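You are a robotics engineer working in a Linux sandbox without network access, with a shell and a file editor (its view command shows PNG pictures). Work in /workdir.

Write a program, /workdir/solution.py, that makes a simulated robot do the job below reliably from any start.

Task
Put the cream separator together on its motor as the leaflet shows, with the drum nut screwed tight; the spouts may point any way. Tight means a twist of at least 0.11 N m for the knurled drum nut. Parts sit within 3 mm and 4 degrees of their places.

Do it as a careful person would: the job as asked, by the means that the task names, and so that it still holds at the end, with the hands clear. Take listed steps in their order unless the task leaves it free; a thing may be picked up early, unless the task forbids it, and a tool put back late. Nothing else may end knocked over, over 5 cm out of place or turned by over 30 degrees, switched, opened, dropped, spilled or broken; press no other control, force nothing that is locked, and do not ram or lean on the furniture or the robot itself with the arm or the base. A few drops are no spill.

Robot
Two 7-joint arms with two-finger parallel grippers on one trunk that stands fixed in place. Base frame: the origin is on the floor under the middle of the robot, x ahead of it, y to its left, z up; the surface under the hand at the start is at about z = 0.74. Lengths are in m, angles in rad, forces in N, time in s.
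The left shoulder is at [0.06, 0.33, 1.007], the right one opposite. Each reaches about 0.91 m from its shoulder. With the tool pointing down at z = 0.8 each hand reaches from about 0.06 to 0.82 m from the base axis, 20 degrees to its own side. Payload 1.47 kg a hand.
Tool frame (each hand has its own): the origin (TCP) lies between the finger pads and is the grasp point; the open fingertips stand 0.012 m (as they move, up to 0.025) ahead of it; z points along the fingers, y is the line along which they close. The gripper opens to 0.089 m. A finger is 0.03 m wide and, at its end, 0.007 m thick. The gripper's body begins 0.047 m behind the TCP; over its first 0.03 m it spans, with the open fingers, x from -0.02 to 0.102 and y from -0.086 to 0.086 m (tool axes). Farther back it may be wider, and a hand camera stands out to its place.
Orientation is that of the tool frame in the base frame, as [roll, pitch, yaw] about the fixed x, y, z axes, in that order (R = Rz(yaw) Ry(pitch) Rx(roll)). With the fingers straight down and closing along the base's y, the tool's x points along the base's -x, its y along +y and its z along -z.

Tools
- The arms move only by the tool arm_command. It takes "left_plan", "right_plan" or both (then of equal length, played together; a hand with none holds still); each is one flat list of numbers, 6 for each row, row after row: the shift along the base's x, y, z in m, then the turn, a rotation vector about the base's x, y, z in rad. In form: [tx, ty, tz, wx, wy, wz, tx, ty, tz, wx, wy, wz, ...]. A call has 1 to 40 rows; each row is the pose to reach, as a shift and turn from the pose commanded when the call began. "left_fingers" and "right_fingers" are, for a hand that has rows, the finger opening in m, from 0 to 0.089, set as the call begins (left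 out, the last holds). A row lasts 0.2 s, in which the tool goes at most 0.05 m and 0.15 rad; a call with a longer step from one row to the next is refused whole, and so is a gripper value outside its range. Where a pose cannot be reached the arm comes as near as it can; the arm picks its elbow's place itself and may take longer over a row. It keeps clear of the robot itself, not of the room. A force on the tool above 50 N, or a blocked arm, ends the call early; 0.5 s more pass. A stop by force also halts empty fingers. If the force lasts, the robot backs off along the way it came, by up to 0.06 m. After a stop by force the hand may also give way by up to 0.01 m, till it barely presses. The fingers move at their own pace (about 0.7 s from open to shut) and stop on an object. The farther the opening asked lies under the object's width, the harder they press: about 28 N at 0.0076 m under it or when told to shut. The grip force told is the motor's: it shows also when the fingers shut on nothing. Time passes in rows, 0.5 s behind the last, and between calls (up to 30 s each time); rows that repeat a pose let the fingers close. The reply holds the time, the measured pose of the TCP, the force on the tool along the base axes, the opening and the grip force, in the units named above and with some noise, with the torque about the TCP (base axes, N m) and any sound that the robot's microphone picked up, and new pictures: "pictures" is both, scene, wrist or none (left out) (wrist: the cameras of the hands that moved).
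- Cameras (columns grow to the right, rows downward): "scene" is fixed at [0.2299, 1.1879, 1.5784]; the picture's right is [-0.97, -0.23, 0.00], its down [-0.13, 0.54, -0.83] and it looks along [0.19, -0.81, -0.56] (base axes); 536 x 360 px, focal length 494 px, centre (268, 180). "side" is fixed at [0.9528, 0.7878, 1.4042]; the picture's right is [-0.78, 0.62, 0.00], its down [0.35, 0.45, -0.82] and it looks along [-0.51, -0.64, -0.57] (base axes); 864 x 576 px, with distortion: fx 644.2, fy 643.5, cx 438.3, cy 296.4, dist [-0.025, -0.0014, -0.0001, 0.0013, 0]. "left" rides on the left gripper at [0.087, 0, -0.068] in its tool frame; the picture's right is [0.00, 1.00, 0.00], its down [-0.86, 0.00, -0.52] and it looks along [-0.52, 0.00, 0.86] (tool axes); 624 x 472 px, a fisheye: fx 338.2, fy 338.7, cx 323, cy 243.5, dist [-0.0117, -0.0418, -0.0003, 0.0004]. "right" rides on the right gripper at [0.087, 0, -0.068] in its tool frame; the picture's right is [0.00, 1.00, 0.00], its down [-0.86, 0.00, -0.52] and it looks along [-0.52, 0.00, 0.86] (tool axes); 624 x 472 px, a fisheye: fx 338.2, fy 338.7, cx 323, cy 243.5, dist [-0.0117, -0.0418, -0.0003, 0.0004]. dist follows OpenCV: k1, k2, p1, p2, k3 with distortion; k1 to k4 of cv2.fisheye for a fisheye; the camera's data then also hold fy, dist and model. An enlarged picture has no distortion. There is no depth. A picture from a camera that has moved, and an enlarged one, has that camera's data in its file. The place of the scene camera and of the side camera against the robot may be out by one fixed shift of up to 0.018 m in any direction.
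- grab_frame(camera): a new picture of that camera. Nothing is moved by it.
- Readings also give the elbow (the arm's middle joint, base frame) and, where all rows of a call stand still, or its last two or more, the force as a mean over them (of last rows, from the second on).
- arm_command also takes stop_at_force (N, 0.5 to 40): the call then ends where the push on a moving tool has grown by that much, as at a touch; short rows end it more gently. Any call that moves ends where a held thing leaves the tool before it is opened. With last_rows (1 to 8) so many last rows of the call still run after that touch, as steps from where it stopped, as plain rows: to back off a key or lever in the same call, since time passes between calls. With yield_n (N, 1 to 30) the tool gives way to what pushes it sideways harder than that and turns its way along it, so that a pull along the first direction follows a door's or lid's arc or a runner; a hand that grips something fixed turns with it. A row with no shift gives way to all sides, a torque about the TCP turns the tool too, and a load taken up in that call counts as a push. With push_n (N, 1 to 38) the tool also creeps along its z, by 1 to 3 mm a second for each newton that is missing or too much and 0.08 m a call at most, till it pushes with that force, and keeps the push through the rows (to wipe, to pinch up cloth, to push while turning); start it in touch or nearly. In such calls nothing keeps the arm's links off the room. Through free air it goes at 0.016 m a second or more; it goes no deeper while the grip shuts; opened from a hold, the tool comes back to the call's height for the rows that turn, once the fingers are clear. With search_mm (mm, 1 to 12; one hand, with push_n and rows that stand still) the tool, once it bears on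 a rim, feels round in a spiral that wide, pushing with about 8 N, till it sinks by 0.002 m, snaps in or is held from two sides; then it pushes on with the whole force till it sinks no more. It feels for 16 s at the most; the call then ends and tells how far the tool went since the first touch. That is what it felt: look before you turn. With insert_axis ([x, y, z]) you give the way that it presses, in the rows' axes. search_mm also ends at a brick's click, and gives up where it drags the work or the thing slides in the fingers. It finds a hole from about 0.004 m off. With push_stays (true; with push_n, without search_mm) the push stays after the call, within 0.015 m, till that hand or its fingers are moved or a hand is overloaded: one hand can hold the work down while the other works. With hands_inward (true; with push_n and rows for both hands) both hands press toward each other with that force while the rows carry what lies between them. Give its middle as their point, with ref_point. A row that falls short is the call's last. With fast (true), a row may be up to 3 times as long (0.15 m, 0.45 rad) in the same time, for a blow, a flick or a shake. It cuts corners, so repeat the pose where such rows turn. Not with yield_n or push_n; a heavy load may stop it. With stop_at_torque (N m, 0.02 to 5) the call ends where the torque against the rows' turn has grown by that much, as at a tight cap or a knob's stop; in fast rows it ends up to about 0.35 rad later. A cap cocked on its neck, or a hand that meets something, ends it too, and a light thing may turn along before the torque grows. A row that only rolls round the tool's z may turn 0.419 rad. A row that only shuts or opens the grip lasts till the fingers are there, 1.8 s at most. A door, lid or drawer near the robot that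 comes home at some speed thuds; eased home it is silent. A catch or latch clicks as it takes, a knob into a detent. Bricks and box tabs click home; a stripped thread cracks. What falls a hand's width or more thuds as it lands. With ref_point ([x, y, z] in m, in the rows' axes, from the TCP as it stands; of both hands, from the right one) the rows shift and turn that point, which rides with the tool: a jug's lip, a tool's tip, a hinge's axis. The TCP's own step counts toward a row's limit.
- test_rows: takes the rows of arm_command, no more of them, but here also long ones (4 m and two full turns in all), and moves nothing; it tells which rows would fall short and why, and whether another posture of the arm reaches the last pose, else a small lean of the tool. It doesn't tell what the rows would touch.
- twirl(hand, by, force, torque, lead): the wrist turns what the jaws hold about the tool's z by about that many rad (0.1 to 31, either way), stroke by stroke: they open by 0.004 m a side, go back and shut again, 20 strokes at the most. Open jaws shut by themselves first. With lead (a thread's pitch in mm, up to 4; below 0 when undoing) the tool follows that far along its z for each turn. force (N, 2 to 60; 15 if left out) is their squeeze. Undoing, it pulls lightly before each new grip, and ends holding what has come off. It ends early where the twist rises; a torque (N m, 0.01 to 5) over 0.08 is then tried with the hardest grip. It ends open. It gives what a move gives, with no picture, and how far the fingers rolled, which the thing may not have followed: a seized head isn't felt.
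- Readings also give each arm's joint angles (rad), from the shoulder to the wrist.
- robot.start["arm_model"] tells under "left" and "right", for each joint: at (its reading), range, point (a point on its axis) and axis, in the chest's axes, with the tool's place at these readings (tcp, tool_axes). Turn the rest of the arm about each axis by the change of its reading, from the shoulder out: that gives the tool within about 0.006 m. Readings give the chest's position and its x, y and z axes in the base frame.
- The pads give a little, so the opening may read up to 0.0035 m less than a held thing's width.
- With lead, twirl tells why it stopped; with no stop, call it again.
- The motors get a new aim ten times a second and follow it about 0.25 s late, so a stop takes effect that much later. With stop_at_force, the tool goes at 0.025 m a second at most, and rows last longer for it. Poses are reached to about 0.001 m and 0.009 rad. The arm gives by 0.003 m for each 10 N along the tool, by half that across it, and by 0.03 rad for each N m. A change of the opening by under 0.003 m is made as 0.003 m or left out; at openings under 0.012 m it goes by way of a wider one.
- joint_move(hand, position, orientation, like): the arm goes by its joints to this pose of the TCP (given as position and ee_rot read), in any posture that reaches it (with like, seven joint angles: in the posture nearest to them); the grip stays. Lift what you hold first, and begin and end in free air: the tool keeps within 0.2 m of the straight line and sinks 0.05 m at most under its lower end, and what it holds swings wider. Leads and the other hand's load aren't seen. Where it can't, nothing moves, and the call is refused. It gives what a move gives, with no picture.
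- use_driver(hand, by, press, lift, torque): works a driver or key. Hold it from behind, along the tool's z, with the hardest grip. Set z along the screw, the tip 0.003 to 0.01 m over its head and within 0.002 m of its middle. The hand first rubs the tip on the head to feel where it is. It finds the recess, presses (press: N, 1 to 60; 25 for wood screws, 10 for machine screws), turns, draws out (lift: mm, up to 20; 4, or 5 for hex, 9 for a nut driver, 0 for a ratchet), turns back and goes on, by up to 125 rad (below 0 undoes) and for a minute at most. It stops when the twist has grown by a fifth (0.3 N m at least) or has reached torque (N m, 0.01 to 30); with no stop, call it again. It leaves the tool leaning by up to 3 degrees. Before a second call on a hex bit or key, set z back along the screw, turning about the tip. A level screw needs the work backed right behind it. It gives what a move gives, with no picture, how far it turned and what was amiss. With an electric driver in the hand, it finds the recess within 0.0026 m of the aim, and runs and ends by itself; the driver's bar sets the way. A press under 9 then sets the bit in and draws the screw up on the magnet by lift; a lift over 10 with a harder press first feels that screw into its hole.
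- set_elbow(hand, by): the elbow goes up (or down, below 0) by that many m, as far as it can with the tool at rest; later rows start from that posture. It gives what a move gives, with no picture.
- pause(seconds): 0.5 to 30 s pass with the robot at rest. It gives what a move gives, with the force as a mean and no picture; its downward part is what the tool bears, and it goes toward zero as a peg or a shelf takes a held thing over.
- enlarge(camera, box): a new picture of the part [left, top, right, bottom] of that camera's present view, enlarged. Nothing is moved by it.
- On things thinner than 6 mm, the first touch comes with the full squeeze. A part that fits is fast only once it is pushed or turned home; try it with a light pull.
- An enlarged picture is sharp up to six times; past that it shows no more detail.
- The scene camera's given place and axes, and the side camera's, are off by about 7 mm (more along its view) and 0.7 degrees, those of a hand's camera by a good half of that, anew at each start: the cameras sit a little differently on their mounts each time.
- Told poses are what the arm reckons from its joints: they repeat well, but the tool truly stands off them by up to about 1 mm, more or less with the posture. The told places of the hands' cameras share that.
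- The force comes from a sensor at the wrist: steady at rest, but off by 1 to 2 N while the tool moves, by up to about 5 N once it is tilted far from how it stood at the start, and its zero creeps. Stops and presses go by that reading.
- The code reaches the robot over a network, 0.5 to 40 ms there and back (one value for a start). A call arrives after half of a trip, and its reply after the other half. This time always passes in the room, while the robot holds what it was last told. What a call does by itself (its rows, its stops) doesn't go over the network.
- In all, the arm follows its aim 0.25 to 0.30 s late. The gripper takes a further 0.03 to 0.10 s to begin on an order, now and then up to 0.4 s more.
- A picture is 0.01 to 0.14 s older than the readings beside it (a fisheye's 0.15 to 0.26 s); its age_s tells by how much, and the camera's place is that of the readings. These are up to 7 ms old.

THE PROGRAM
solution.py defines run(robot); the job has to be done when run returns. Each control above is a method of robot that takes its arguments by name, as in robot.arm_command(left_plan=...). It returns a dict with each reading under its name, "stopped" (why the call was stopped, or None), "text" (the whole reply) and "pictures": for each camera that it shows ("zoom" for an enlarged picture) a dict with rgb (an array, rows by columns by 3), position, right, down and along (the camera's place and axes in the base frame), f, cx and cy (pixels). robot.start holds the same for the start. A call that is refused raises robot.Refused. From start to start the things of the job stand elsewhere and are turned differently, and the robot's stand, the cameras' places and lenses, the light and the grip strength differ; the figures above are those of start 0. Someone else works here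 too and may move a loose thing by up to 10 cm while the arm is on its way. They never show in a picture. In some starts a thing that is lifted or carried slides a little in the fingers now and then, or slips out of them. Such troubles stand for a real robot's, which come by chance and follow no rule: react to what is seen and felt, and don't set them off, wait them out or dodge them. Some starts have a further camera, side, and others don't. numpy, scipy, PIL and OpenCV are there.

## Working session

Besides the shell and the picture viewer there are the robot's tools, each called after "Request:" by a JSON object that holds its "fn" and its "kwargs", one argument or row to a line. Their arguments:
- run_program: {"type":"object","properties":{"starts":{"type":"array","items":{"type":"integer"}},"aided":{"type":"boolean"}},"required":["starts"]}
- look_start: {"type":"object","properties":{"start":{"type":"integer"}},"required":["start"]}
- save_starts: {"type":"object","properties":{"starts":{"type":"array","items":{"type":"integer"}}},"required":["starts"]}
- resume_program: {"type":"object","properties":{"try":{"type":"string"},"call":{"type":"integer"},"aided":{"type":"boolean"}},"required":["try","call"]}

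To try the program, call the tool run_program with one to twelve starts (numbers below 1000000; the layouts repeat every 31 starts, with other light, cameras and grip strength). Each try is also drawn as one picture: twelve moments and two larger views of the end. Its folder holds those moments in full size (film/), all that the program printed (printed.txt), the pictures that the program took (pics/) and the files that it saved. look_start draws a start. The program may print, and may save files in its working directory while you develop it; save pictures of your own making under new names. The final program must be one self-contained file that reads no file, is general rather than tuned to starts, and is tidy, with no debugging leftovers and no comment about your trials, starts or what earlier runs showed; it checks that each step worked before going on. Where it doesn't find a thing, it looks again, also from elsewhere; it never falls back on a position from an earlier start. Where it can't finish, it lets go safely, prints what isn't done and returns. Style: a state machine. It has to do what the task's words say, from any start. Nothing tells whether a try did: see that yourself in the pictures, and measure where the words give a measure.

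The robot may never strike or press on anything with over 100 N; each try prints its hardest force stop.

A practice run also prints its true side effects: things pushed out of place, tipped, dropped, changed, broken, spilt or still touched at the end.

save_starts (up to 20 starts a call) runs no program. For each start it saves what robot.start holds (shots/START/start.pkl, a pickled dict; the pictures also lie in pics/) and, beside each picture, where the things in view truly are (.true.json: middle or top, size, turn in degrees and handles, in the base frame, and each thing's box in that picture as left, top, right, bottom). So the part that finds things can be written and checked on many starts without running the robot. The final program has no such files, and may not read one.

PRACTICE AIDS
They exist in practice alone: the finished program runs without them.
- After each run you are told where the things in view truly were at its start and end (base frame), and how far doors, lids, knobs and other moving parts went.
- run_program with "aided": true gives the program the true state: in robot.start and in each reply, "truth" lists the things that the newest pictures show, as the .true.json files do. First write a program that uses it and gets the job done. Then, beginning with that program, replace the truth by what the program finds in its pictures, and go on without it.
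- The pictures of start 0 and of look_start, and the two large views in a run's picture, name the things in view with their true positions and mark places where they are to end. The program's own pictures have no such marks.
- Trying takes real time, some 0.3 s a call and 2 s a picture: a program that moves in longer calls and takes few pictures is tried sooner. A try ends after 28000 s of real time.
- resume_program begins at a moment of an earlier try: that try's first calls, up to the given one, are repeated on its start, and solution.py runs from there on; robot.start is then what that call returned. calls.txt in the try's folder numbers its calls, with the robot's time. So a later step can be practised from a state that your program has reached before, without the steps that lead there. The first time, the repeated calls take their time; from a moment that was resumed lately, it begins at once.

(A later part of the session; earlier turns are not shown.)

```bash
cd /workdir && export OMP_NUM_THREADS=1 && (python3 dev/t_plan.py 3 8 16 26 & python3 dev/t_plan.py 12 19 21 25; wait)
```

```text
12 [0.535 0.025] base:l0/0.2 cone:l0/0.3 cone:l0/0.2 cone:l0/0.3 hood:r0/0.3 nut:l0/0.2 Ul B24 spou:l0/0.4 spou:r0/0.4 cham:r0/0.2 floa:l0/0.4 hopp:r0/0.3 plug:l-0.15/0.8 Ul 3s
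3 [0.585 0.125] base:l0/0.3 cone:l0/1.0(20) cone:l0/0.3 cone:l0/0.2 hood:l0/0.2 nut:l0/1.4(14) Ul B20 spou:l0/0.5 spou:l0/0.3 cham:r0.15/0.6 floa:l0.15/2.1(11) hopp:r0.15/0.9 plug:l0/0.3 Ul 7s
19 [0.535 0.025] base:l0/0.2 cone:r0/0.8 cone:l0/0.2 cone:l0/0.2 hood:l0/0.3 nut:l0/0.2 Ul B24 spou:l0/0.4 spou:r0/0.2 cham:r0/0.2 floa:r0/0.7 hopp:r0/0.3 plug:r-0.42/2.5 Ul 5s
21 [0.535 0.075] base:l0/0.2 cone:l0/0.2 cone:l-0.3/1.1 cone:l0/0.2 hood:l0/0.2 nut:l0/0.3 Ul B22 spou:l0/0.3 spou:r0/0.3 cham:r0/0.2 floa:l0/1.4(12) hopp:r0/0.3 plug:l-0.3/1.3 Ul 4s
25 [0.535 0.125] base:l0/0.2 cone:l-0.3/1.1 cone:l0/0.2 cone:l0/0.2 hood:l0/0.3 nut:l0/0.3 Ul B21 spou:l0/0.4 spou:l0/0.2 cham:r0/0.2 floa:r0/0.5 hopp:r0/0.5 plug:l0/0.5 Ul 3sTraceback (most recent call last):
  File "/workdir/dev/t_plan.py", line 53, in <module>
    j=setup(n); t0=time.time(); o=play(j)
                                  ~~~~^^^
  File "/workdir/dev/t_plan.py", line 31, in play
    for a in j.arms: j.park(a)
                     ~~~~~~^^^
  File "/workdir/dev/sol.py", line 1531, in park
    self.travel(arm, *arm.parking)
    ~~~~~~~~~~~^^^^^^^^^^^^^^^^^^^
  File "/workdir/dev/sol.py", line 1503, in travel
    raise Trouble(f"the {arm.side} arm finds no clear way")
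sol.Trouble: the right arm finds no clear way
```

```bash
cd /workdir && export OMP_NUM_THREADS=1 && cat dev/t_shelf.py && (python3 dev/t_shelf.py 8 16 & python3 dev/t_shelf.py 26 3; wait)
```

```text
"""least true gap to the shelf over all jumps of a whole play"""
import sys; sys.path.insert(0,'/workdir/dev')
from t_plan import *
import sol; sol.print=lambda *a:None
W=[]
def gap(a,q,f):
    b=a.chain.balls(q,0.089); return (np.linalg.norm(np.maximum((b[:,:3]-f-[-0.496,-0.41,0.6775])*[1,1,-1],0),axis=1)-b[:,3]).min()
def jump(s,p,A,q):
    W.append(min(gap(s,x,F) for x in np.linspace(s.joints,q,12))); setq(s,q)
Arm.jump=jump
def down(a):
    q=a.joints; p,A=a.position,a.axes; g=[gap(a,q,F)]
    for z in np.linspace(p[2],a.parking[0][2],20):
        pl,to,P,L=a.chain.forward(q); J=np.c_[np.cross(L,pl-P),L].T
        q=q+np.linalg.pinv(J)@np.r_[np.r_[p[:2],z]-pl,Rotation.from_matrix(A@to.T).as_rotvec()]; g.append(gap(a,q,F))
    e0=a.chain.forward(a.joints)[2][3]; setq(a,q); return '%.0f>%.0f(min %.0f) elbow-wall %.0f>%.0f'%(g[0]*1e3,g[-1]*1e3,min(g)*1e3,(e0[1]-F[1]+0.62)*1e3,(a.chain.forward(q)[2][3][1]-F[1]+0.62)*1e3)
for n in map(int,sys.argv[1:]):
    j=setup(n); F=j.bench.motor.foot; B=j.bench; down(j.arms[0]); o=[down(j.arms[1])]; loose,sides=B.loose,B.sides; B.loose=[]
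    W.clear()
    for a in j.arms: j.park(a)
    o.append('park %.0f'%(min(W)*1e3)); W.clear(); ok=0
    for a in j.arms:
        br=a.chain.bearing(F)
        for *place,phi,lean in j.SIGHTS: ok+=j.visit(a,F+turn(br*UP)@place,attitude(br+phi,lean))
        j.park(a)
    o.append('cal %d %.0f'%(ok,min(W)*1e3)); B.loose=loose
    for lookouts in j.LOOKOUTS:
        W.clear(); ok=0
        for a,side in zip(j.arms,(1,-1)):
            other=j.planner.other(a)
            if abs(other.position[1]-F[1])<0.2: j.park(other)
            for ahead,beside,lean in lookouts:
                place=F+[ahead,side*beside,0.29]; place[0]=max(place[0],a.chain.shoulder[0]+0.28+0.2*lean); ok+=j.visit(a,place,attitude(0,lean))
        o.append('sv %d %.0f'%(ok,min(W)*1e3))
    W.clear(); r=play(j); o.append('play %.0f'%(min(W)*1e3))
    print(n,F[:2].round(3),*o,[x for x in r if x[0] in '*S' or x[0]=='B' and int(x[1:])<8],flush=True)
26 [0.585 0.075] 11>60(min 11) elbow-wall 110>109 park 44 cal 10 29 sv 4 23 sv 4 27 sv 4 26 play 26 []
8 [0.585 0.125] 2>43(min 2) elbow-wall 166>172 park 35 cal 10 27 sv 4 23 sv 4 26 sv 4 25 play 26 []
3 [0.585 0.125] 43>44(min 43) elbow-wall 152>163 park 35 cal 10 26 sv 4 23 sv 4 26 sv 4 24 play 26 []
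16 [0.635 0.075] -10>41(min -10) elbow-wall 176>183 park 34 cal 10 19 sv 4 21 sv 4 23 sv 4 19 play 16 []
```

Request:
{"fn": "run_program", "kwargs": {
  "starts": [65,70,78,88,74,81,83,87,89,90],
  "aided": true
}}

```text
start 65: the program ran to its end; ended at 790 s after 463 calls; force stops 0; side effects: none; picture: runs/020_start65/film.png
truly, at the start (base frame, m): drum base middle [0.653, 0.357, 0.778], turned -170.0 degrees; drum cone middle [0.55, 0.382, 0.752], turned -175.0 degrees; drum cone middle [0.442, 0.356, 0.752], turned 18.0 degrees; drum cone middle [0.514, 0.242, 0.752], turned -132.0 degrees; drum hood middle [0.424, 0.115, 0.768], turned 116.0 degrees; skim milk spout middle [0.718, 0.546, 0.756], turned 180.0 degrees; cream spout middle [0.471, -0.063, 0.756], turned 175.0 degrees; float chamber middle [0.47, -0.238, 0.757], turned -91.0 degrees; float middle [0.709, 0.048, 0.746], turned 164.0 degrees; milk hopper middle [0.666, -0.291, 0.769], turned -171.0 degrees; hopper plug middle [0.691, 0.269, 0.772], turned -127.0 degrees; knurled drum nut middle [0.703, 0.218, 0.746], turned 22.0 degrees; round block middle [0.685, -0.03, 0.75], turned -90.0 degrees
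truly, at the end (base frame, m): drum base middle [0.586, 0.125, 0.842], turned 152.0 degrees; drum cone middle [0.586, 0.125, 0.836], turned 159.0 degrees; drum cone middle [0.586, 0.126, 0.846], turned -3.0 degrees; drum cone middle [0.586, 0.125, 0.826], turned 87.0 degrees; drum hood middle [0.586, 0.126, 0.84], turned 84.0 degrees; skim milk spout middle [0.552, 0.126, 0.842], turned 177.0 degrees; cream spout middle [0.566, 0.112, 0.868], turned -148.0 degrees; float chamber middle [0.585, 0.125, 0.895], turned -83.0 degrees; float middle [0.585, 0.123, 0.894], turned 144.0 degrees; milk hopper middle [0.585, 0.125, 0.935], turned -151.0 degrees; hopper plug middle [0.586, 0.124, 0.949], turned -125.0 degrees; knurled drum nut middle [0.586, 0.125, 0.875], turned -73.0 degrees
   [65 arm_command stopped: stopped in row 3 (left hand): the held thing left the tool; the commanded pose is now the measured one]
grip: stopped in row 3 (left hand): the held thing left the tool; the commanded pose is now the measured one
   [191 joint_move stopped: stopped (left hand): the held thing left the tool; the commanded pose is now the measured one]
carry: stopped (left hand): the held thing left the tool; the commanded pose is now the measured one
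END t 790 cpu 100 mem 280

start 70: the program ran to its end; ended at 680 s after 405 calls; force stops 0; side effects: none; picture: runs/020_start70/film.png
truly, at the start (base frame, m): drum base middle [0.4, 0.198, 0.778], turned -96.0 degrees; drum cone middle [0.409, 0.372, 0.752], turned -120.0 degrees; drum cone middle [0.584, 0.358, 0.752], turned 140.0 degrees; drum cone middle [0.54, 0.532, 0.752], turned -44.0 degrees; drum hood middle [0.648, 0.246, 0.77], turned 154.0 degrees; skim milk spout middle [0.766, 0.402, 0.756], turned 157.0 degrees; cream spout middle [0.436, -0.046, 0.756], turned -116.0 degrees; float chamber middle [0.489, -0.255, 0.757], turned 71.0 degrees; float middle [0.501, 0.246, 0.746], turned -7.0 degrees; milk hopper middle [0.742, -0.25, 0.769], turned 79.0 degrees; hopper plug middle [0.792, 0.086, 0.772], turned 147.0 degrees; knurled drum nut middle [0.383, 0.274, 0.746], turned 98.0 degrees; round block middle [0.685, -0.03, 0.75], turned -90.0 degrees
truly, at the end (base frame, m): drum base middle [0.585, 0.125, 0.842], turned -110.0 degrees; drum cone middle [0.586, 0.125, 0.836], turned -146.0 degrees; drum cone middle [0.586, 0.125, 0.826], turned 117.0 degrees; drum hood middle [0.586, 0.126, 0.84], turned 143.0 degrees; skim milk spout middle [0.593, 0.092, 0.842], turned -76.0 degrees; cream spout middle [0.576, 0.102, 0.868], turned -113.0 degrees; float chamber middle [0.585, 0.125, 0.895], turned 84.0 degrees; float middle [0.585, 0.125, 0.894], turned -121.0 degrees; milk hopper middle [0.585, 0.125, 0.935], turned 95.0 degrees; hopper plug middle [0.585, 0.125, 0.948], turned 144.0 degrees; knurled drum nut middle [0.585, 0.125, 0.875], turned 81.0 degrees
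END t 680 cpu 58 mem 311

start 78: the program ran to its end; ended at 782 s after 480 calls; force stops 0; side effects: none; picture: runs/020_start78/film.png
truly, at the start (base frame, m): drum base middle [0.508, 0.215, 0.778], turned 85.0 degrees; drum cone middle [0.529, 0.312, 0.752], turned -97.0 degrees; drum cone middle [0.481, 0.395, 0.752], turned -90.0 degrees; drum cone middle [0.593, 0.476, 0.752], turned -175.0 degrees; drum hood middle [0.772, 0.15, 0.768], turned 72.0 degrees; skim milk spout middle [0.756, 0.453, 0.756], turned 112.0 degrees; cream spout middle [0.506, -0.11, 0.756], turned 67.0 degrees; float chamber middle [0.542, -0.395, 0.757], turned -93.0 degrees; float middle [0.639, -0.081, 0.746], turned 88.0 degrees; milk hopper middle [0.727, -0.257, 0.769], turned 146.0 degrees; hopper plug middle [0.657, 0.225, 0.772], turned -19.0 degrees; knurled drum nut middle [0.649, 0.3, 0.746], turned -150.0 degrees; round block middle [0.735, -0.08, 0.75], turned -90.0 degrees
truly, at the end (base frame, m): drum base middle [0.636, 0.075, 0.842], turned 65.0 degrees; drum cone middle [0.636, 0.076, 0.826], turned -112.0 degrees; drum cone middle [0.636, 0.075, 0.836], turned -98.0 degrees; drum cone middle [0.636, 0.076, 0.846], turned 176.0 degrees; drum hood middle [0.636, 0.075, 0.84], turned 50.0 degrees; skim milk spout middle [0.605, 0.092, 0.842], turned 150.0 degrees; cream spout middle [0.656, 0.086, 0.868], turned 27.0 degrees; float chamber middle [0.635, 0.077, 0.895], turned -30.0 degrees; float middle [0.633, 0.076, 0.894], turned 101.0 degrees; milk hopper middle [0.635, 0.076, 0.935], turned 161.0 degrees; hopper plug middle [0.636, 0.076, 0.948], turned 36.0 degrees; knurled drum nut middle [0.636, 0.075, 0.875], turned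 -142.0 degrees
grip: the drum cone is no longer between the fingers
   [308 arm_command stopped: stopped in row 4 (right hand): the held thing left the tool; the commanded pose is now the measured one]
grip: stopped in row 4 (right hand): the held thing left the tool; the commanded pose is now the measured one
END t 782 cpu 92 mem 290

start 88: the program ran to its end; ended at 716 s after 431 calls; force stops 0; side effects: none; picture: runs/020_start88/film.png
truly, at the start (base frame, m): drum base middle [0.443, 0.198, 0.778], turned 13.0 degrees; drum cone middle [0.439, 0.317, 0.752], turned 149.0 degrees; drum cone middle [0.58, 0.51, 0.752], turned -1.0 degrees; drum cone middle [0.668, 0.359, 0.752], turned -90.0 degrees; drum hood middle [0.557, 0.218, 0.768], turned -72.0 degrees; skim milk spout middle [0.815, 0.288, 0.756], turned 97.0 degrees; cream spout middle [0.447, -0.114, 0.756], turned -78.0 degrees; float chamber middle [0.491, -0.283, 0.757], turned -180.0 degrees; float middle [0.668, 0.207, 0.746], turned -94.0 degrees; milk hopper middle [0.671, -0.28, 0.769], turned -71.0 degrees; hopper plug middle [0.432, 0.081, 0.772], turned -167.0 degrees; knurled drum nut middle [0.657, 0.278, 0.746], turned -156.0 degrees; round block middle [0.685, -0.08, 0.75], turned -90.0 degrees
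truly, at the end (base frame, m): drum base middle [0.586, 0.075, 0.842], turned -15.0 degrees; drum cone middle [0.586, 0.075, 0.826], turned 126.0 degrees; drum cone middle [0.586, 0.075, 0.846], turned -33.0 degrees; drum cone middle [0.586, 0.076, 0.836], turned -122.0 degrees; drum hood middle [0.586, 0.075, 0.84], turned -90.0 degrees; skim milk spout middle [0.572, 0.105, 0.842], turned 112.0 degrees; cream spout middle [0.592, 0.051, 0.868], turned -73.0 degrees; float chamber middle [0.584, 0.075, 0.895], turned 177.0 degrees; float middle [0.584, 0.073, 0.894], turned -142.0 degrees; milk hopper middle [0.584, 0.075, 0.935], turned -73.0 degrees; hopper plug middle [0.585, 0.075, 0.949], turned -73.0 degrees; knurled drum nut middle [0.586, 0.075, 0.875], turned 156.0 degrees
grip: the drum nut is no longer between the fingers
END t 716 cpu 77 mem 313

start 74: the program ran to its end; ended at 790 s after 487 calls; force stops 0; side effects: none; picture: runs/020_start74/film.png
truly, at the start (base frame, m): drum base middle [0.385, 0.112, 0.778], turned 146.0 degrees; drum cone middle [0.528, 0.452, 0.752], turned -29.0 degrees; drum cone middle [0.433, 0.394, 0.752], turned -83.0 degrees; drum cone middle [0.526, 0.184, 0.752], turned -93.0 degrees; drum hood middle [0.541, -0.141, 0.768], turned 34.0 degrees; skim milk spout middle [0.701, 0.372, 0.756], turned 96.0 degrees; cream spout middle [0.414, -0.149, 0.756], turned 87.0 degrees; float chamber middle [0.402, -0.404, 0.757], turned -104.0 degrees; float middle [0.634, 0.157, 0.746], turned 0.0 degrees; milk hopper middle [0.609, -0.325, 0.769], turned -67.0 degrees; hopper plug middle [0.393, -0.018, 0.772], turned -44.0 degrees; knurled drum nut middle [0.511, 0.346, 0.746], turned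 -129.0 degrees; round block middle [0.635, -0.13, 0.75], turned -90.0 degrees
truly, at the end (base frame, m): drum base middle [0.536, 0.025, 0.842], turned -167.0 degrees; drum cone middle [0.536, 0.026, 0.846], turned -51.0 degrees; drum cone middle [0.536, 0.025, 0.836], turned -99.0 degrees; drum cone middle [0.536, 0.025, 0.826], turned -96.0 degrees; drum hood middle [0.536, 0.026, 0.84], turned 21.0 degrees; skim milk spout middle [0.522, 0.056, 0.842], turned 114.0 degrees; cream spout middle [0.559, 0.025, 0.868], turned -2.0 degrees; float chamber middle [0.536, 0.027, 0.895], turned -88.0 degrees; float middle [0.534, 0.024, 0.894], turned -46.0 degrees; milk hopper middle [0.535, 0.026, 0.935], turned -65.0 degrees; hopper plug middle [0.536, 0.026, 0.949], turned 21.0 degrees; knurled drum nut middle [0.536, 0.025, 0.875], turned -128.0 degrees; round block middle [0.635, -0.13, 0.75], turned -90.0 degrees
approach: the drum base is not under the hand
seat: the hopper plug does not go onto its seat
END t 790 cpu 79 mem 281

start 81: the program ran to its end; ended at 786 s after 495 calls; force stops 0; side effects: none; picture: runs/020_start81/film.png
truly, at the start (base frame, m): drum base middle [0.354, 0.207, 0.778], turned -107.0 degrees; drum cone middle [0.398, 0.049, 0.752], turned -137.0 degrees; drum cone middle [0.445, 0.401, 0.752], turned -163.0 degrees; drum cone middle [0.488, 0.27, 0.752], turned -69.0 degrees; drum hood middle [0.654, 0.127, 0.768], turned 53.0 degrees; skim milk spout middle [0.633, 0.36, 0.756], turned -98.0 degrees; cream spout middle [0.381, -0.104, 0.756], turned 98.0 degrees; float chamber middle [0.392, -0.298, 0.757], turned -77.0 degrees; float middle [0.718, -0.176, 0.746], turned 129.0 degrees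; milk hopper middle [0.621, -0.323, 0.769], turned 174.0 degrees; hopper plug middle [0.504, -0.09, 0.772], turned -27.0 degrees; knurled drum nut middle [0.404, 0.321, 0.746], turned -94.0 degrees; round block middle [0.635, -0.13, 0.75], turned -90.0 degrees
truly, at the end (base frame, m): drum base middle [0.536, 0.025, 0.842], turned -126.0 degrees; drum cone middle [0.536, 0.026, 0.826], turned 99.0 degrees; drum cone middle [0.536, 0.026, 0.846], turned 179.0 degrees; drum cone middle [0.536, 0.025, 0.836], turned -85.0 degrees; drum hood middle [0.536, 0.026, 0.84], turned 48.0 degrees; skim milk spout middle [0.502, 0.03, 0.842], turned 171.0 degrees; cream spout middle [0.53, 0.049, 0.868], turned 103.0 degrees; float chamber middle [0.536, 0.027, 0.895], turned -78.0 degrees; float middle [0.535, 0.024, 0.894], turned 176.0 degrees; milk hopper middle [0.535, 0.026, 0.935], turned 176.0 degrees; hopper plug middle [0.536, 0.026, 0.948], turned -16.0 degrees; knurled drum nut middle [0.536, 0.025, 0.875], turned -92.0 degrees; round block middle [0.635, -0.13, 0.75], turned -90.0 degrees
grip: the float is no longer between the fingers
seat: the hopper plug does not go onto its seat
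END t 786 cpu 69 mem 279

start 83: the program ran to its end; ended at 675 s after 419 calls; force stops 0; side effects: none; picture: runs/020_start83/film.png
truly, at the start (base frame, m): drum base middle [0.425, 0.288, 0.778], turned -13.0 degrees; drum cone middle [0.326, 0.335, 0.752], turned 89.0 degrees; drum cone middle [0.47, 0.396, 0.752], turned -117.0 degrees; drum cone middle [0.418, 0.509, 0.752], turned 23.0 degrees; drum hood middle [0.369, 0.125, 0.768], turned -96.0 degrees; skim milk spout middle [0.617, 0.324, 0.756], turned -82.0 degrees; cream spout middle [0.453, -0.109, 0.756], turned 49.0 degrees; float chamber middle [0.441, -0.379, 0.757], turned -27.0 degrees; float middle [0.664, 0.122, 0.746], turned 86.0 degrees; milk hopper middle [0.647, -0.317, 0.769], turned 95.0 degrees; hopper plug middle [0.604, 0.194, 0.772], turned -120.0 degrees; knurled drum nut middle [0.513, 0.488, 0.746], turned 118.0 degrees; round block middle [0.635, -0.08, 0.75], turned -90.0 degrees
truly, at the end (base frame, m): drum base middle [0.536, 0.075, 0.842], turned -25.0 degrees; drum cone middle [0.536, 0.076, 0.836], turned 88.0 degrees; drum cone middle [0.536, 0.075, 0.826], turned -127.0 degrees; drum cone middle [0.536, 0.075, 0.846], turned -5.0 degrees; drum hood middle [0.536, 0.076, 0.84], turned -98.0 degrees; skim milk spout middle [0.551, 0.045, 0.842], turned -63.0 degrees; cream spout middle [0.52, 0.094, 0.868], turned 129.0 degrees; float chamber middle [0.534, 0.076, 0.895], turned -14.0 degrees; float middle [0.533, 0.076, 0.894], turned 60.0 degrees; milk hopper middle [0.534, 0.075, 0.935], turned 97.0 degrees; hopper plug middle [0.534, 0.074, 0.949], turned -134.0 degrees; knurled drum nut middle [0.536, 0.075, 0.875], turned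 105.0 degrees; round block middle [0.635, -0.08, 0.75], turned -90.0 degrees
END t 676 cpu 56 mem 290

start 87: the program ran to its end; ended at 688 s after 426 calls; force stops 0; side effects: none; picture: runs/020_start87/film.png
truly, at the start (base frame, m): drum base middle [0.453, 0.239, 0.778], turned -23.0 degrees; drum cone middle [0.327, 0.262, 0.752], turned -24.0 degrees; drum cone middle [0.487, 0.456, 0.752], turned -161.0 degrees; drum cone middle [0.434, 0.36, 0.752], turned 30.0 degrees; drum hood middle [0.649, 0.271, 0.768], turned -76.0 degrees; skim milk spout middle [0.658, 0.465, 0.756], turned -119.0 degrees; cream spout middle [0.393, 0.052, 0.756], turned 109.0 degrees; float chamber middle [0.382, -0.277, 0.757], turned 1.0 degrees; float middle [0.657, -0.109, 0.746], turned -10.0 degrees; milk hopper middle [0.616, -0.304, 0.769], turned -97.0 degrees; hopper plug middle [0.729, 0.182, 0.772], turned 134.0 degrees; knurled drum nut middle [0.45, 0.573, 0.746], turned -84.0 degrees; round block middle [0.635, -0.03, 0.75], turned -90.0 degrees
truly, at the end (base frame, m): drum base middle [0.536, 0.125, 0.842], turned -39.0 degrees; drum cone middle [0.536, 0.126, 0.826], turned -34.0 degrees; drum cone middle [0.536, 0.126, 0.846], turned -176.0 degrees; drum cone middle [0.536, 0.126, 0.836], turned 19.0 degrees; drum hood middle [0.536, 0.126, 0.84], turned -97.0 degrees; skim milk spout middle [0.546, 0.093, 0.842], turned -71.0 degrees; cream spout middle [0.527, 0.147, 0.868], turned 109.0 degrees; float chamber middle [0.534, 0.125, 0.895], turned 1.0 degrees; milk hopper middle [0.534, 0.124, 0.935], turned -90.0 degrees; hopper plug middle [0.535, 0.125, 0.948], turned 140.0 degrees; knurled drum nut middle [0.536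, 0.125, 0.875], turned -109.0 degrees
   [164 joint_move stopped: stopped (left hand): the held thing left the tool; the commanded pose is now the measured one]
carry: stopped (left hand): the held thing left the tool; the commanded pose is now the measured one
the drum hood is not down on its seat
END t 688 cpu 57 mem 303

start 89: the program ran to its end; ended at 791 s after 489 calls; force stops 0; side effects: none; picture: runs/020_start89/film.png
truly, at the start (base frame, m): drum base middle [0.562, 0.319, 0.778], turned 175.0 degrees; drum cone middle [0.386, 0.368, 0.752], turned -84.0 degrees; drum cone middle [0.373, 0.577, 0.752], turned -28.0 degrees; drum cone middle [0.377, 0.26, 0.752], turned 125.0 degrees; drum hood middle [0.382, 0.148, 0.768], turned -136.0 degrees; skim milk spout middle [0.593, 0.556, 0.756], turned 28.0 degrees; cream spout middle [0.417, -0.041, 0.756], turned -33.0 degrees; float chamber middle [0.42, -0.33, 0.757], turned 163.0 degrees; float middle [0.702, -0.116, 0.746], turned 165.0 degrees; milk hopper middle [0.613, -0.273, 0.769], turned -23.0 degrees; hopper plug middle [0.457, -0.168, 0.772], turned 38.0 degrees; knurled drum nut middle [0.627, 0.24, 0.746], turned -17.0 degrees; round block middle [0.635, -0.03, 0.75], turned -90.0 degrees
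truly, at the end (base frame, m): drum cone middle [0.536, 0.125, 0.836], turned -99.0 degrees; drum cone middle [0.536, 0.125, 0.846], turned -74.0 degrees; drum cone middle [0.536, 0.125, 0.826], turned 100.0 degrees; drum hood middle [0.536, 0.126, 0.84], turned -149.0 degrees; skim milk spout middle [0.566, 0.136, 0.842], turned 21.0 degrees; cream spout middle [0.555, 0.112, 0.868], turned -31.0 degrees; float chamber middle [0.534, 0.125, 0.895], turned 171.0 degrees; float middle [0.535, 0.122, 0.894], turned 168.0 degrees; milk hopper middle [0.535, 0.124, 0.935], turned 17.0 degrees; hopper plug middle [0.535, 0.124, 0.948], turned 48.0 degrees; knurled drum nut middle [0.536, 0.125, 0.875], turned -77.0 degrees
grip: the skim milk spout is no longer between the fingers
   [364 arm_command stopped: stopped in row 5 (right hand): the held thing left the tool; the commanded pose is now the measured one]
grip: stopped in row 5 (right hand): the held thing left the tool; the commanded pose is now the measured one
END t 791 cpu 76 mem 287

start 90: the program ran to its end; ended at 1173 s after 692 calls; force stops 0; side effects: none; picture: runs/020_start90/film.png
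truly, at the start (base frame, m): drum base middle [0.443, 0.366, 0.778], turned 4.0 degrees; drum cone middle [0.433, 0.143, 0.752], turned 121.0 degrees; drum cone middle [0.535, 0.195, 0.752], turned -66.0 degrees; drum cone middle [0.742, 0.061, 0.752], turned 30.0 degrees; drum hood middle [0.543, 0.067, 0.768], turned -176.0 degrees; skim milk spout middle [0.717, 0.303, 0.756], turned 127.0 degrees; cream spout middle [0.463, -0.213, 0.756], turned -64.0 degrees; float chamber middle [0.429, -0.449, 0.757], turned 173.0 degrees; float middle [0.402, -0.005, 0.746], turned -121.0 degrees; milk hopper middle [0.66, -0.485, 0.769], turned 88.0 degrees; hopper plug middle [0.707, -0.377, 0.772], turned 57.0 degrees; knurled drum nut middle [0.664, 0.09, 0.746], turned 12.0 degrees
truly, at the end (base frame, m): drum base middle [0.585, -0.075, 0.842], turned -29.0 degrees; drum cone middle [0.585, -0.076, 0.836], turned 88.0 degrees; drum cone middle [0.585, -0.076, 0.846], turned -96.0 degrees; drum cone middle [0.586, -0.076, 0.826], turned 7.0 degrees; drum hood middle [0.586, -0.076, 0.84], turned 163.0 degrees; skim milk spout middle [0.576, -0.042, 0.842], turned 106.0 degrees; cream spout middle [0.592, -0.098, 0.868], turned -73.0 degrees; float chamber middle [0.585, -0.075, 0.895], turned -145.0 degrees; float middle [0.585, -0.075, 0.894], turned -125.0 degrees; milk hopper middle [0.586, -0.074, 0.935], turned 94.0 degrees; hopper plug middle [0.586, -0.074, 0.949], turned 52.0 degrees; knurled drum nut middle [0.585, -0.075, 0.875], turned -3.0 degrees; round block middle [0.685, -0.23, 0.75], turned -90.0 degrees
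check: the float chamber is not seen on the motor
seek: float chamber [585.9 -75.7 877.8] tilt 0.6 sc 0.69 [586. -76. 895.] true [585. -75.] foot 878 tilt 0 yaw -178.0
approach: the float chamber is not under the hand
seek: float chamber [585.9 -75.7 877.9] tilt 0.2 sc 0.70 [586. -76. 895.] true [585. -75.] foot 878 tilt 0 yaw -178.0
check: the float chamber is not seen on the motor
seek: float chamber [585.5 -75.1 877.8] tilt 0.4 sc 0.68 [585. -75. 895.] true [585. -75.] foot 878 tilt 0 yaw 147.0
check: the float chamber is not seen on the motor
seek: float chamber [586.3 -74.7 877.9] tilt 0.2 sc 0.73 [586. -75. 895.] true [586. -74.] foot 878 tilt 0 yaw -162.0
check: the float chamber is not seen on the motor
seek: float chamber [587.  -76.  877.8] tilt 0.2 sc 0.70 [587. -76. 895.] true [586. -75.] foot 878 tilt 0 yaw 129.0
check: the float chamber is not seen on the motor
seek: float chamber [586.1 -74.8 877.8] tilt 0.1 sc 0.71 [586. -75. 895.] true [586. -74.] foot 878 tilt 0 yaw -145.0
END t 1173 cpu 237 mem 309
```

```bash
cd /workdir; for s in 89 78 88 65 83; do echo "#### $s"; sed -n '/approach float chamber/,$p' runs/020_start$s/full.txt | cut -c1-220 | grep -v "^     locate\|plan"; done
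```

```text
#### 89
== approach float chamber call 294 t 558 cpu 62
   found sc 0.82 float chamber [ 419.3 -330.   739.9] tilt 0.0 sc 0.00 true [ 420. -330.] foot 740 tilt 0 yaw 163.0
   held float chamber [536.3 124.9 904.2] tilt 0.2 sc 0.77 slid(tool) [ 0.46 -0.67 -0.4 ] open 72.5 true [536. 125.] foot 904 tilt 0 yaw 172.0
   let go at float chamber [536.1 124.  878.2] tilt 0.1 sc 0.00 seat 878
   seen float chamber [536.  124.2 878. ] tilt 0.2 sc 0.74 err [ 0.32 -0.49 -0.04] true [535. 124.] foot 878 tilt 0 yaw 172.0
== approach float call 316 t 586 cpu 64
   found sc 0.77 float [ 702.5 -117.   739.9] tilt 0.0 sc 0.00 true [ 702. -116.] foot 740 tilt 0 yaw 165.0
   held float [535.4 124.8 932.5] tilt 0.4 sc 0.75 slid(tool) [ 0.25 -1.02  0.06] open 56.8 true [535. 125.] foot 932 tilt 0 yaw 173.0
   let go at float [536.5 124.4 908.6] tilt 0.3 sc 0.00 seat 888
   seen float [539.5 124.7 887.7] tilt 0.2 sc 0.88 err [ 3.77  0.02 -0.34] true [539. 125.] foot 888 tilt 0 yaw 169.0
== nudge float call 341 t 615 cpu 65
   seen float [534.2 123.2 887.6] tilt 0.1 sc 0.88 err [-0.24 -0.22 -0.36] true [535. 125.] foot 888 tilt 0 yaw 169.0
== approach milk hopper call 352 t 631 cpu 65
   found sc 0.85 milk hopper [ 613.  -273.2  739.9] tilt 0.0 sc 0.00 true [ 613. -273.] foot 740 tilt 0 yaw -23.0
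   [364 arm_command stopped: stopped in row 5 (right hand): the held thing left the tool; the commanded pose is now the measured one]
grip: stopped in row 5 (right hand): the held thing left the tool; the commanded pose is now the measured one
== recover milk hopper call 364 t 646 cpu 66
== survey milk hopper call 366 t 648 cpu 66
   milk hopper [ 615.  -272.1  740. ] tilt 0.0 sc 0.88 true [ 615. -272.] foot 740 tilt 0 yaw -22.0
   hopper plug [ 457.4 -168.3  740. ] tilt 0.0 sc 0.87 true [ 457. -168.] foot 740 tilt 0 yaw 38.0
   round block [636.1 -29.8 740. ] tilt 0.0 sc 0.87 true [635. -30.] foot 740 tilt 0 yaw -90.0
   sides [-0.62  0.63] back [0.15 0.15 0.42 0.42 0.42 0.42 0.42 0.17 0.17 0.18 0.18 0.42 0.42 0.15]
== approach milk hopper call 378 t 659 cpu 71
   found sc 0.87 milk hopper [ 615.1 -272.4  739.7] tilt 0.0 sc 0.00 true [ 615. -272.] foot 740 tilt 0 yaw -22.0
   held milk hopper [535.3 124.7 932.5] tilt 0.1 sc 0.87 slid(tool) [-0.31 -0.58  0.88] open 21.6 true [535. 125.] foot 932 tilt 0 yaw 16.0
   let go at milk hopper [536.4 125.  905.5] tilt 0.1 sc 0.00 seat 906
   seen milk hopper [536.6 124.6 906.1] tilt 0.1 sc 0.87 err [ 0.93 -0.13  0.13] true [536. 125.] foot 906 tilt 0 yaw 17.0
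== approach hopper plug call 402 t 691 cpu 73
   found sc 0.84 hopper plug [ 455.8 -169.8  740. ] tilt 0.0 sc 0.00 true [ 457. -168.] foot 740 tilt 0 yaw 38.0
   held hopper plug [534.8 122.7 984.6] tilt 1.3 sc 0.81 slid(tool) [-0.55  0.25 -0.48] open 21.6 true [536. 123.] foot 984 tilt 1 yaw 48.0
   held hopper plug [534.8 123.2 973.9] tilt 0.8 sc 0.86 slid(tool) [-0.17 -0.24  0.4 ] open 21.6 true [536. 125.] foot 974 tilt 1 yaw 48.0
   held hopper plug [533.9 122.2 974.9] tilt 0.3 sc 0.85 slid(tool) [-0.39  0.22 -0.2 ] open 21.6 true [535. 124.] foot 974 tilt 0 yaw 48.0
   held hopper plug [535.3 124.4 973.7] tilt 0.9 sc 0.84 slid(tool) [-0.86  0.11  0.53] open 21.6 true [537. 126.] foot 974 tilt 1 yaw 48.0
   let go at hopper plug [533.8 124.  928.6] tilt 0.2 sc 0.00 seat 917
== press hopper plug call 443 t 750 cpu 74
   seen hopper plug [533.6 124.  928.1] tilt 0.5 sc 0.86 err [-0.92  0.52 -0.48] true [535. 125.] foot 928 tilt 0 yaw 48.0
   seen hopper plug [533.  124.4 916.2] tilt 0.2 sc 0.88 err [-1.52  0.95 -0.52] true [534. 126.] foot 916 tilt 0 yaw 48.0
== centre hopper plug call 477 t 778 cpu 75
   let go at hopper plug [534.5 123.7 916.1] tilt 0.2 sc 0.00 seat 917
   seen hopper plug [534.1 122.5 916.1] tilt 0.3 sc 0.90 err [-0.34 -0.95 -0.58] true [535. 124.] foot 916 tilt 0 yaw 48.0
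== finish  call 488 t 788 cpu 76
END t 791 cpu 76 mem 287
#### 78
== approach float chamber call 297 t 566 cpu 74
   found sc 0.80 float chamber [ 542.2 -395.7  739.9] tilt 0.0 sc 0.00 true [ 542. -395.] foot 740 tilt 0 yaw -93.0
   [308 arm_command stopped: stopped in row 4 (right hand): the held thing left the tool; the commanded pose is now the measured one]
grip: stopped in row 4 (right hand): the held thing left the tool; the commanded pose is now the measured one
== recover float chamber call 308 t 580 cpu 74
== survey float chamber call 310 t 582 cpu 74
   milk hopper [ 728.2 -257.6  740. ] tilt 0.0 sc 0.87 true [ 727. -257.] foot 740 tilt 0 yaw 146.0
   float chamber [ 544.6 -396.3  740. ] tilt 0.0 sc 0.84 true [ 543. -397.] foot 740 tilt 0 yaw -91.0
   float [640.4 -80.4 740. ] tilt 0.0 sc 0.87 true [639. -81.] foot 740 tilt 0 yaw 88.0
   hopper plug [656.9 226.7 740. ] tilt 0.0 sc 0.79 true [657. 225.] foot 740 tilt 0 yaw -19.0
   round block [736.5 -78.9 740. ] tilt 0.0 sc 0.85 true [735. -80.] foot 740 tilt 0 yaw -90.0
   sides [-0.62  0.63] back [0.15 0.15 0.42 0.42 0.42 0.42 0.28 0.27 0.27 0.27 0.27 0.42 0.42 0.15]
== approach float chamber call 322 t 593 cpu 83
   found sc 0.80 float chamber [ 544.  -397.7  740.3] tilt 0.0 sc 0.00 true [ 543. -397.] foot 740 tilt 0 yaw -91.0
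   held float chamber [635.   74.6 903. ] tilt 0.4 sc 0.77 slid(tool) [-0.72  0.33  0.31] open 73.6 true [635.  75.] foot 903 tilt 0 yaw -31.0
   let go at float chamber [635.9  75.2 878.1] tilt 0.1 sc 0.00 seat 878
   seen float chamber [635.6  75.3 877.9] tilt 0.4 sc 0.74 err [ 0.17  0.67 -0.13] true [635.  76.] foot 878 tilt 0 yaw -31.0
== approach float call 345 t 629 cpu 85
   found sc 0.71 float [638.6 -79.6 739.9] tilt 0.0 sc 0.00 true [639. -81.] foot 740 tilt 0 yaw 88.0
   held float [635.9  77.5 931.9] tilt 0.2 sc 0.67 slid(tool) [-0.27 -1.34  1.  ] open 56.8 true [636.  76.] foot 932 tilt 0 yaw 99.0
   let go at float [634.7  76.4 909.6] tilt 0.2 sc 0.00 seat 888
   seen float [635.   78.3 887.8] tilt 0.1 sc 0.81 err [ 0.47  1.98 -0.23] true [635.  77.] foot 888 tilt 0 yaw 101.0
== nudge float call 370 t 661 cpu 87
   seen float [633.8  76.1 887.8] tilt 0.1 sc 0.84 err [-0.65 -0.3  -0.16] true [634.  75.] foot 888 tilt 0 yaw 101.0
== approach milk hopper call 380 t 673 cpu 87
   found sc 0.87 milk hopper [ 727.4 -257.9  739.8] tilt 0.0 sc 0.00 true [ 727. -257.] foot 740 tilt 0 yaw 146.0
   held milk hopper [635.4  74.  931.4] tilt 0.5 sc 0.84 slid(tool) [-0.62  0.54  0.73] open 21.2 true [635.  75.] foot 931 tilt 0 yaw 160.0
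   let go at milk hopper [635.7  74.8 905.4] tilt 0.1 sc 0.00 seat 906
   seen milk hopper [635.7  73.3 905.7] tilt 0.3 sc 0.83 err [ 0.3  -1.41 -0.34] true [636.  73.] foot 906 tilt 0 yaw 161.0
== centre milk hopper call 404 t 701 cpu 89
   let go at milk hopper [635.7  74.1 905.6] tilt 0.3 sc 0.00 seat 906
   seen milk hopper [635.9  73.9 905.7] tilt 0.3 sc 0.84 err [ 0.48 -0.72 -0.29] true [636.  74.] foot 906 tilt 0 yaw 161.0
== approach hopper plug call 415 t 712 cpu 89
   found sc 0.74 hopper plug [656.3 226.2 739.4] tilt 0.0 sc 0.00 true [657. 225.] foot 740 tilt 0 yaw -19.0
   held hopper plug [636.4  77.  984.4] tilt 2.2 sc 0.77 slid(tool) [ 0.52  1.66 -0.36] open 21.6 true [636.  76.] foot 984 tilt 2 yaw 36.0
   let go at hopper plug [634.6  76.4 923.8] tilt 0.1 sc 0.00 seat 917
== press hopper plug call 437 t 741 cpu 91
   seen hopper plug [633.6  77.4 923.5] tilt 0.4 sc 0.80 err [-0.85  1.04 -0.35] true [635.  76.] foot 924 tilt 0 yaw 36.0
   seen hopper plug [633.   78.  916.1] tilt 0.3 sc 0.82 err [-1.5   1.63 -0.56] true [634.  76.] foot 916 tilt 0 yaw 36.0
== centre hopper plug call 468 t 768 cpu 92
   let go at hopper plug [634.   76.6 915.9] tilt 0.2 sc 0.00 seat 917
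   seen hopper plug [634.5  77.7 916.2] tilt 0.3 sc 0.83 err [-0.02  1.31 -0.49] true [636.  76.] foot 916 tilt 0 yaw 36.0
== finish  call 479 t 779 cpu 92
END t 782 cpu 92 mem 290
#### 88
== approach float chamber call 298 t 561 cpu 70
   found sc 0.74 float chamber [ 491.2 -283.4  740. ] tilt 0.0 sc 0.00 true [ 491. -283.] foot 740 tilt 0 yaw -180.0
   held float chamber [586.   74.3 904.2] tilt 0.1 sc 0.74 slid(tool) [ 0.58  0.62 -0.24] open 73.6 true [585.  75.] foot 904 tilt 0 yaw 177.0
   let go at float chamber [585.7  75.4 878. ] tilt 0.0 sc 0.00 seat 878
   seen float chamber [585.8  74.8 878. ] tilt 0.1 sc 0.71 err [ 0.32  0.32 -0.02] true [585.  75.] foot 878 tilt 0 yaw 177.0
== approach float call 321 t 590 cpu 71
   found sc 0.73 float [666.2 207.  740.3] tilt 0.0 sc 0.00 true [668. 207.] foot 740 tilt 0 yaw -94.0
   held float [583.8  74.9 932.2] tilt 0.1 sc 0.74 slid(tool) [-0.1   0.28 -0.  ] open 56.8 true [585.  75.] foot 932 tilt 0 yaw -142.0
   let go at float [583.9  75.2 908.7] tilt 0.1 sc 0.00 seat 888
   seen float [584.6  79.4 887.8] tilt 0.0 sc 0.86 err [ 1.03  4.62 -0.15] true [586.  80.] foot 888 tilt 0 yaw -142.0
== nudge float call 345 t 619 cpu 73
   seen float [582.7  75.1 888.1] tilt 0.1 sc 0.85 err [-0.85  0.34  0.05] true [584.  75.] foot 888 tilt 0 yaw -142.0
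== approach milk hopper call 355 t 632 cpu 73
   found sc 0.84 milk hopper [ 671.1 -280.5  739.9] tilt 0.0 sc 0.00 true [ 671. -280.] foot 740 tilt 0 yaw -71.0
   held milk hopper [585.9  74.3 931.8] tilt 0.2 sc 0.85 slid(tool) [0.18 0.54 1.15] open 22.1 true [585.  75.] foot 932 tilt 0 yaw -73.0
   let go at milk hopper [585.4  74.8 905.7] tilt 0.2 sc 0.00 seat 906
   seen milk hopper [585.2  74.7 905.9] tilt 0.1 sc 0.86 err [-0.3   0.22 -0.14] true [585.  75.] foot 906 tilt 0 yaw -73.0
== approach hopper plug call 379 t 660 cpu 74
   found sc 0.83 hopper plug [431.1  81.  739.6] tilt 0.0 sc 0.00 true [432.  81.] foot 740 tilt 0 yaw -167.0
   held hopper plug [581.8  76.  984.9] tilt 1.5 sc 0.84 slid(tool) [-2.31  0.26 -0.79] open 21.6 true [583.  75.] foot 985 tilt 1 yaw -73.0
   let go at hopper plug [582.8  75.3 928.3] tilt 0.2 sc 0.00 seat 917
== press hopper plug call 401 t 689 cpu 76
   seen hopper plug [583.   75.  927.7] tilt 0.2 sc 0.84 err [-0.55  0.24 -0.55] true [585.  75.] foot 928 tilt 0 yaw -73.0
   seen hopper plug [582.8  74.4 916. ] tilt 0.6 sc 0.89 err [-0.69 -0.35 -0.68] true [585.  75.] foot 916 tilt 1 yaw -73.0
== finish  call 430 t 714 cpu 77
END t 716 cpu 77 mem 313
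#### 65
== approach float chamber call 323 t 623 cpu 92
   found sc 0.74 float chamber [ 469.8 -238.   740.1] tilt 0.0 sc 0.00 true [ 470. -238.] foot 740 tilt 0 yaw -91.0
   held float chamber [585.5 125.4 903.8] tilt 1.1 sc 0.68 slid(tool) [ 0.09  0.08 -0.69] open 72.8 true [585. 125.] foot 904 tilt 0 yaw -80.0
   let go at float chamber [585.6 126.  878.4] tilt 0.3 sc 0.00 seat 878
   seen float chamber [585.5 125.8 878.1] tilt 0.4 sc 0.70 err [0.09 0.16 0.12] true [585. 125.] foot 878 tilt 0 yaw -80.0
== approach float call 346 t 652 cpu 94
   found sc 0.69 float [707.8  48.  739.4] tilt 0.0 sc 0.00 true [709.  48.] foot 740 tilt 0 yaw 164.0
   held float [584.5 124.  932.6] tilt 0.3 sc 0.73 slid(tool) [ 0.4   0.89 -1.37] open 56.8 true [586. 124.] foot 933 tilt 0 yaw 148.0
   let go at float [584.5 125.3 908.5] tilt 0.3 sc 0.00 seat 888
   seen float [581.4 122.7 887.3] tilt 0.1 sc 0.82 err [-2.56 -2.38 -0.73] true [583. 123.] foot 888 tilt 0 yaw 147.0
== nudge float call 369 t 683 cpu 95
   seen float [583.9 125.7 887.8] tilt 0.1 sc 0.83 err [-0.07  0.64 -0.21] true [585. 126.] foot 888 tilt 0 yaw 147.0
== approach milk hopper call 379 t 696 cpu 96
   found sc 0.78 milk hopper [ 666.3 -290.2  740.1] tilt 0.0 sc 0.00 true [ 666. -291.] foot 740 tilt 0 yaw -171.0
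   held milk hopper [585.7 125.6 931.7] tilt 0.3 sc 0.85 slid(tool) [-1.3   0.45  1.05] open 22.0 true [585. 125.] foot 932 tilt 0 yaw -151.0
   let go at milk hopper [586.4 125.9 906. ] tilt 0.3 sc 0.00 seat 906
   seen milk hopper [586.4 126.3 906. ] tilt 0.2 sc 0.80 err [0.97 0.71 0.02] true [586. 126.] foot 906 tilt 0 yaw -151.0
== approach hopper plug call 403 t 725 cpu 97
   found sc 0.76 hopper plug [689.4 269.3 738.9] tilt 0.0 sc 0.00 true [691. 269.] foot 740 tilt 0 yaw -127.0
   held hopper plug [583.5 125.8 985.4] tilt 1.0 sc 0.74 slid(tool) [-0.27  0.25 -0.78] open 21.7 true [585. 125.] foot 985 tilt 1 yaw -125.0
   let go at hopper plug [585.1 125.7 928.3] tilt 0.2 sc 0.00 seat 917
== press hopper plug call 424 t 754 cpu 98
   seen hopper plug [585.2 125.8 927.9] tilt 0.2 sc 0.80 err [ 1.23  0.73 -0.32] true [586. 126.] foot 928 tilt 0 yaw -125.0
   seen hopper plug [584.3 126.4 916.3] tilt 0.5 sc 0.82 err [ 0.33  1.29 -0.36] true [585. 126.] foot 916 tilt 1 yaw -125.0
== centre hopper plug call 451 t 777 cpu 99
   let go at hopper plug [584.6 125.5 916.5] tilt 0.5 sc 0.00 seat 917
   seen hopper plug [584.4 124.7 915.8] tilt 0.7 sc 0.82 err [ 0.5  -0.37 -0.88] true [586. 124.] foot 916 tilt 1 yaw -125.0
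== finish  call 462 t 788 cpu 100
END t 790 cpu 100 mem 280
#### 83
== approach float chamber call 267 t 505 cpu 48
   found sc 0.75 float chamber [ 441.3 -378.3  740. ] tilt 0.0 sc 0.00 true [ 441. -379.] foot 740 tilt 0 yaw -27.0
   held float chamber [535.4  74.8 903.6] tilt 0.2 sc 0.69 slid(tool) [ 0.13 -0.67  0.32] open 72.8 true [535.  74.] foot 903 tilt 0 yaw -14.0
   let go at float chamber [535.4  76.1 877.8] tilt 0.2 sc 0.00 seat 878
   seen float chamber [535.5  75.8 877.8] tilt 0.2 sc 0.68 err [ 0.4  -0.26 -0.16] true [535.  75.] foot 878 tilt 0 yaw -14.0
== approach float call 289 t 533 cpu 50
   found sc 0.76 float [663.6 120.9 739.7] tilt 0.0 sc 0.00 true [664. 122.] foot 740 tilt 0 yaw 86.0
   held float [535.7  73.8 932.2] tilt 0.4 sc 0.75 slid(tool) [ 1.23  0.01 -0.16] open 56.8 true [536.  74.] foot 932 tilt 0 yaw 60.0
   let go at float [535.3  74.5 909.6] tilt 0.1 sc 0.00 seat 888
   seen float [533.3  78.1 887.7] tilt 0.2 sc 0.83 err [-1.57  3.56 -0.25] true [533.  79.] foot 888 tilt 0 yaw 60.0
== nudge float call 312 t 559 cpu 52
   seen float [533.9  74.9 887.4] tilt 0.1 sc 0.87 err [-0.95  0.34 -0.57] true [534.  76.] foot 888 tilt 0 yaw 60.0
== approach milk hopper call 322 t 573 cpu 52
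   found sc 0.82 milk hopper [ 647.1 -316.5  739.6] tilt 0.0 sc 0.00 true [ 647. -317.] foot 740 tilt 0 yaw 95.0
   held milk hopper [535.7  76.7 932.2] tilt 0.3 sc 0.82 slid(tool) [ 0.49 -0.22 -0.7 ] open 21.1 true [536.  76.] foot 932 tilt 0 yaw 97.0
   let go at milk hopper [535.7  76.3 906.1] tilt 0.1 sc 0.00 seat 906
   seen milk hopper [534.7  78.7 905.8] tilt 0.1 sc 0.82 err [-0.38  2.66 -0.23] true [535.  78.] foot 906 tilt 0 yaw 97.0
== centre milk hopper call 346 t 602 cpu 53
   let go at milk hopper [534.6  75.9 905.6] tilt 0.2 sc 0.00 seat 906
   seen milk hopper [534.5  76.6 905.7] tilt 0.1 sc 0.84 err [-0.57  0.56 -0.29] true [535.  75.] foot 906 tilt 0 yaw 97.0
== approach hopper plug call 357 t 612 cpu 54
   found sc 0.80 hopper plug [603.2 193.1 739. ] tilt 0.0 sc 0.00 true [604. 194.] foot 740 tilt 0 yaw -120.0
   held hopper plug [535.1  75.6 985.1] tilt 1.2 sc 0.82 slid(tool) [ 0.13 -0.69 -0.63] open 21.6 true [536.  76.] foot 985 tilt 1 yaw -134.0
   let go at hopper plug [534.8  74.7 923.4] tilt 0.1 sc 0.00 seat 917
== press hopper plug call 379 t 640 cpu 55
   seen hopper plug [534.9  75.2 923.8] tilt 0.4 sc 0.89 err [0.01 0.64 0.49] true [536.  76.] foot 924 tilt 0 yaw -134.0
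   seen hopper plug [533.8  75.4 916.3] tilt 0.2 sc 0.90 err [-1.09  0.86 -0.36] true [534.  76.] foot 916 tilt 0 yaw -134.0
== centre hopper plug call 407 t 663 cpu 56
   let go at hopper plug [534.2  75.  916.3] tilt 0.3 sc 0.00 seat 917
   seen hopper plug [533.8  73.9 916.3] tilt 0.5 sc 0.90 err [-1.07 -0.65 -0.44] true [534.  74.] foot 916 tilt 0 yaw -134.0
== finish  call 418 t 673 cpu 56
END t 676 cpu 56 mem 290
```

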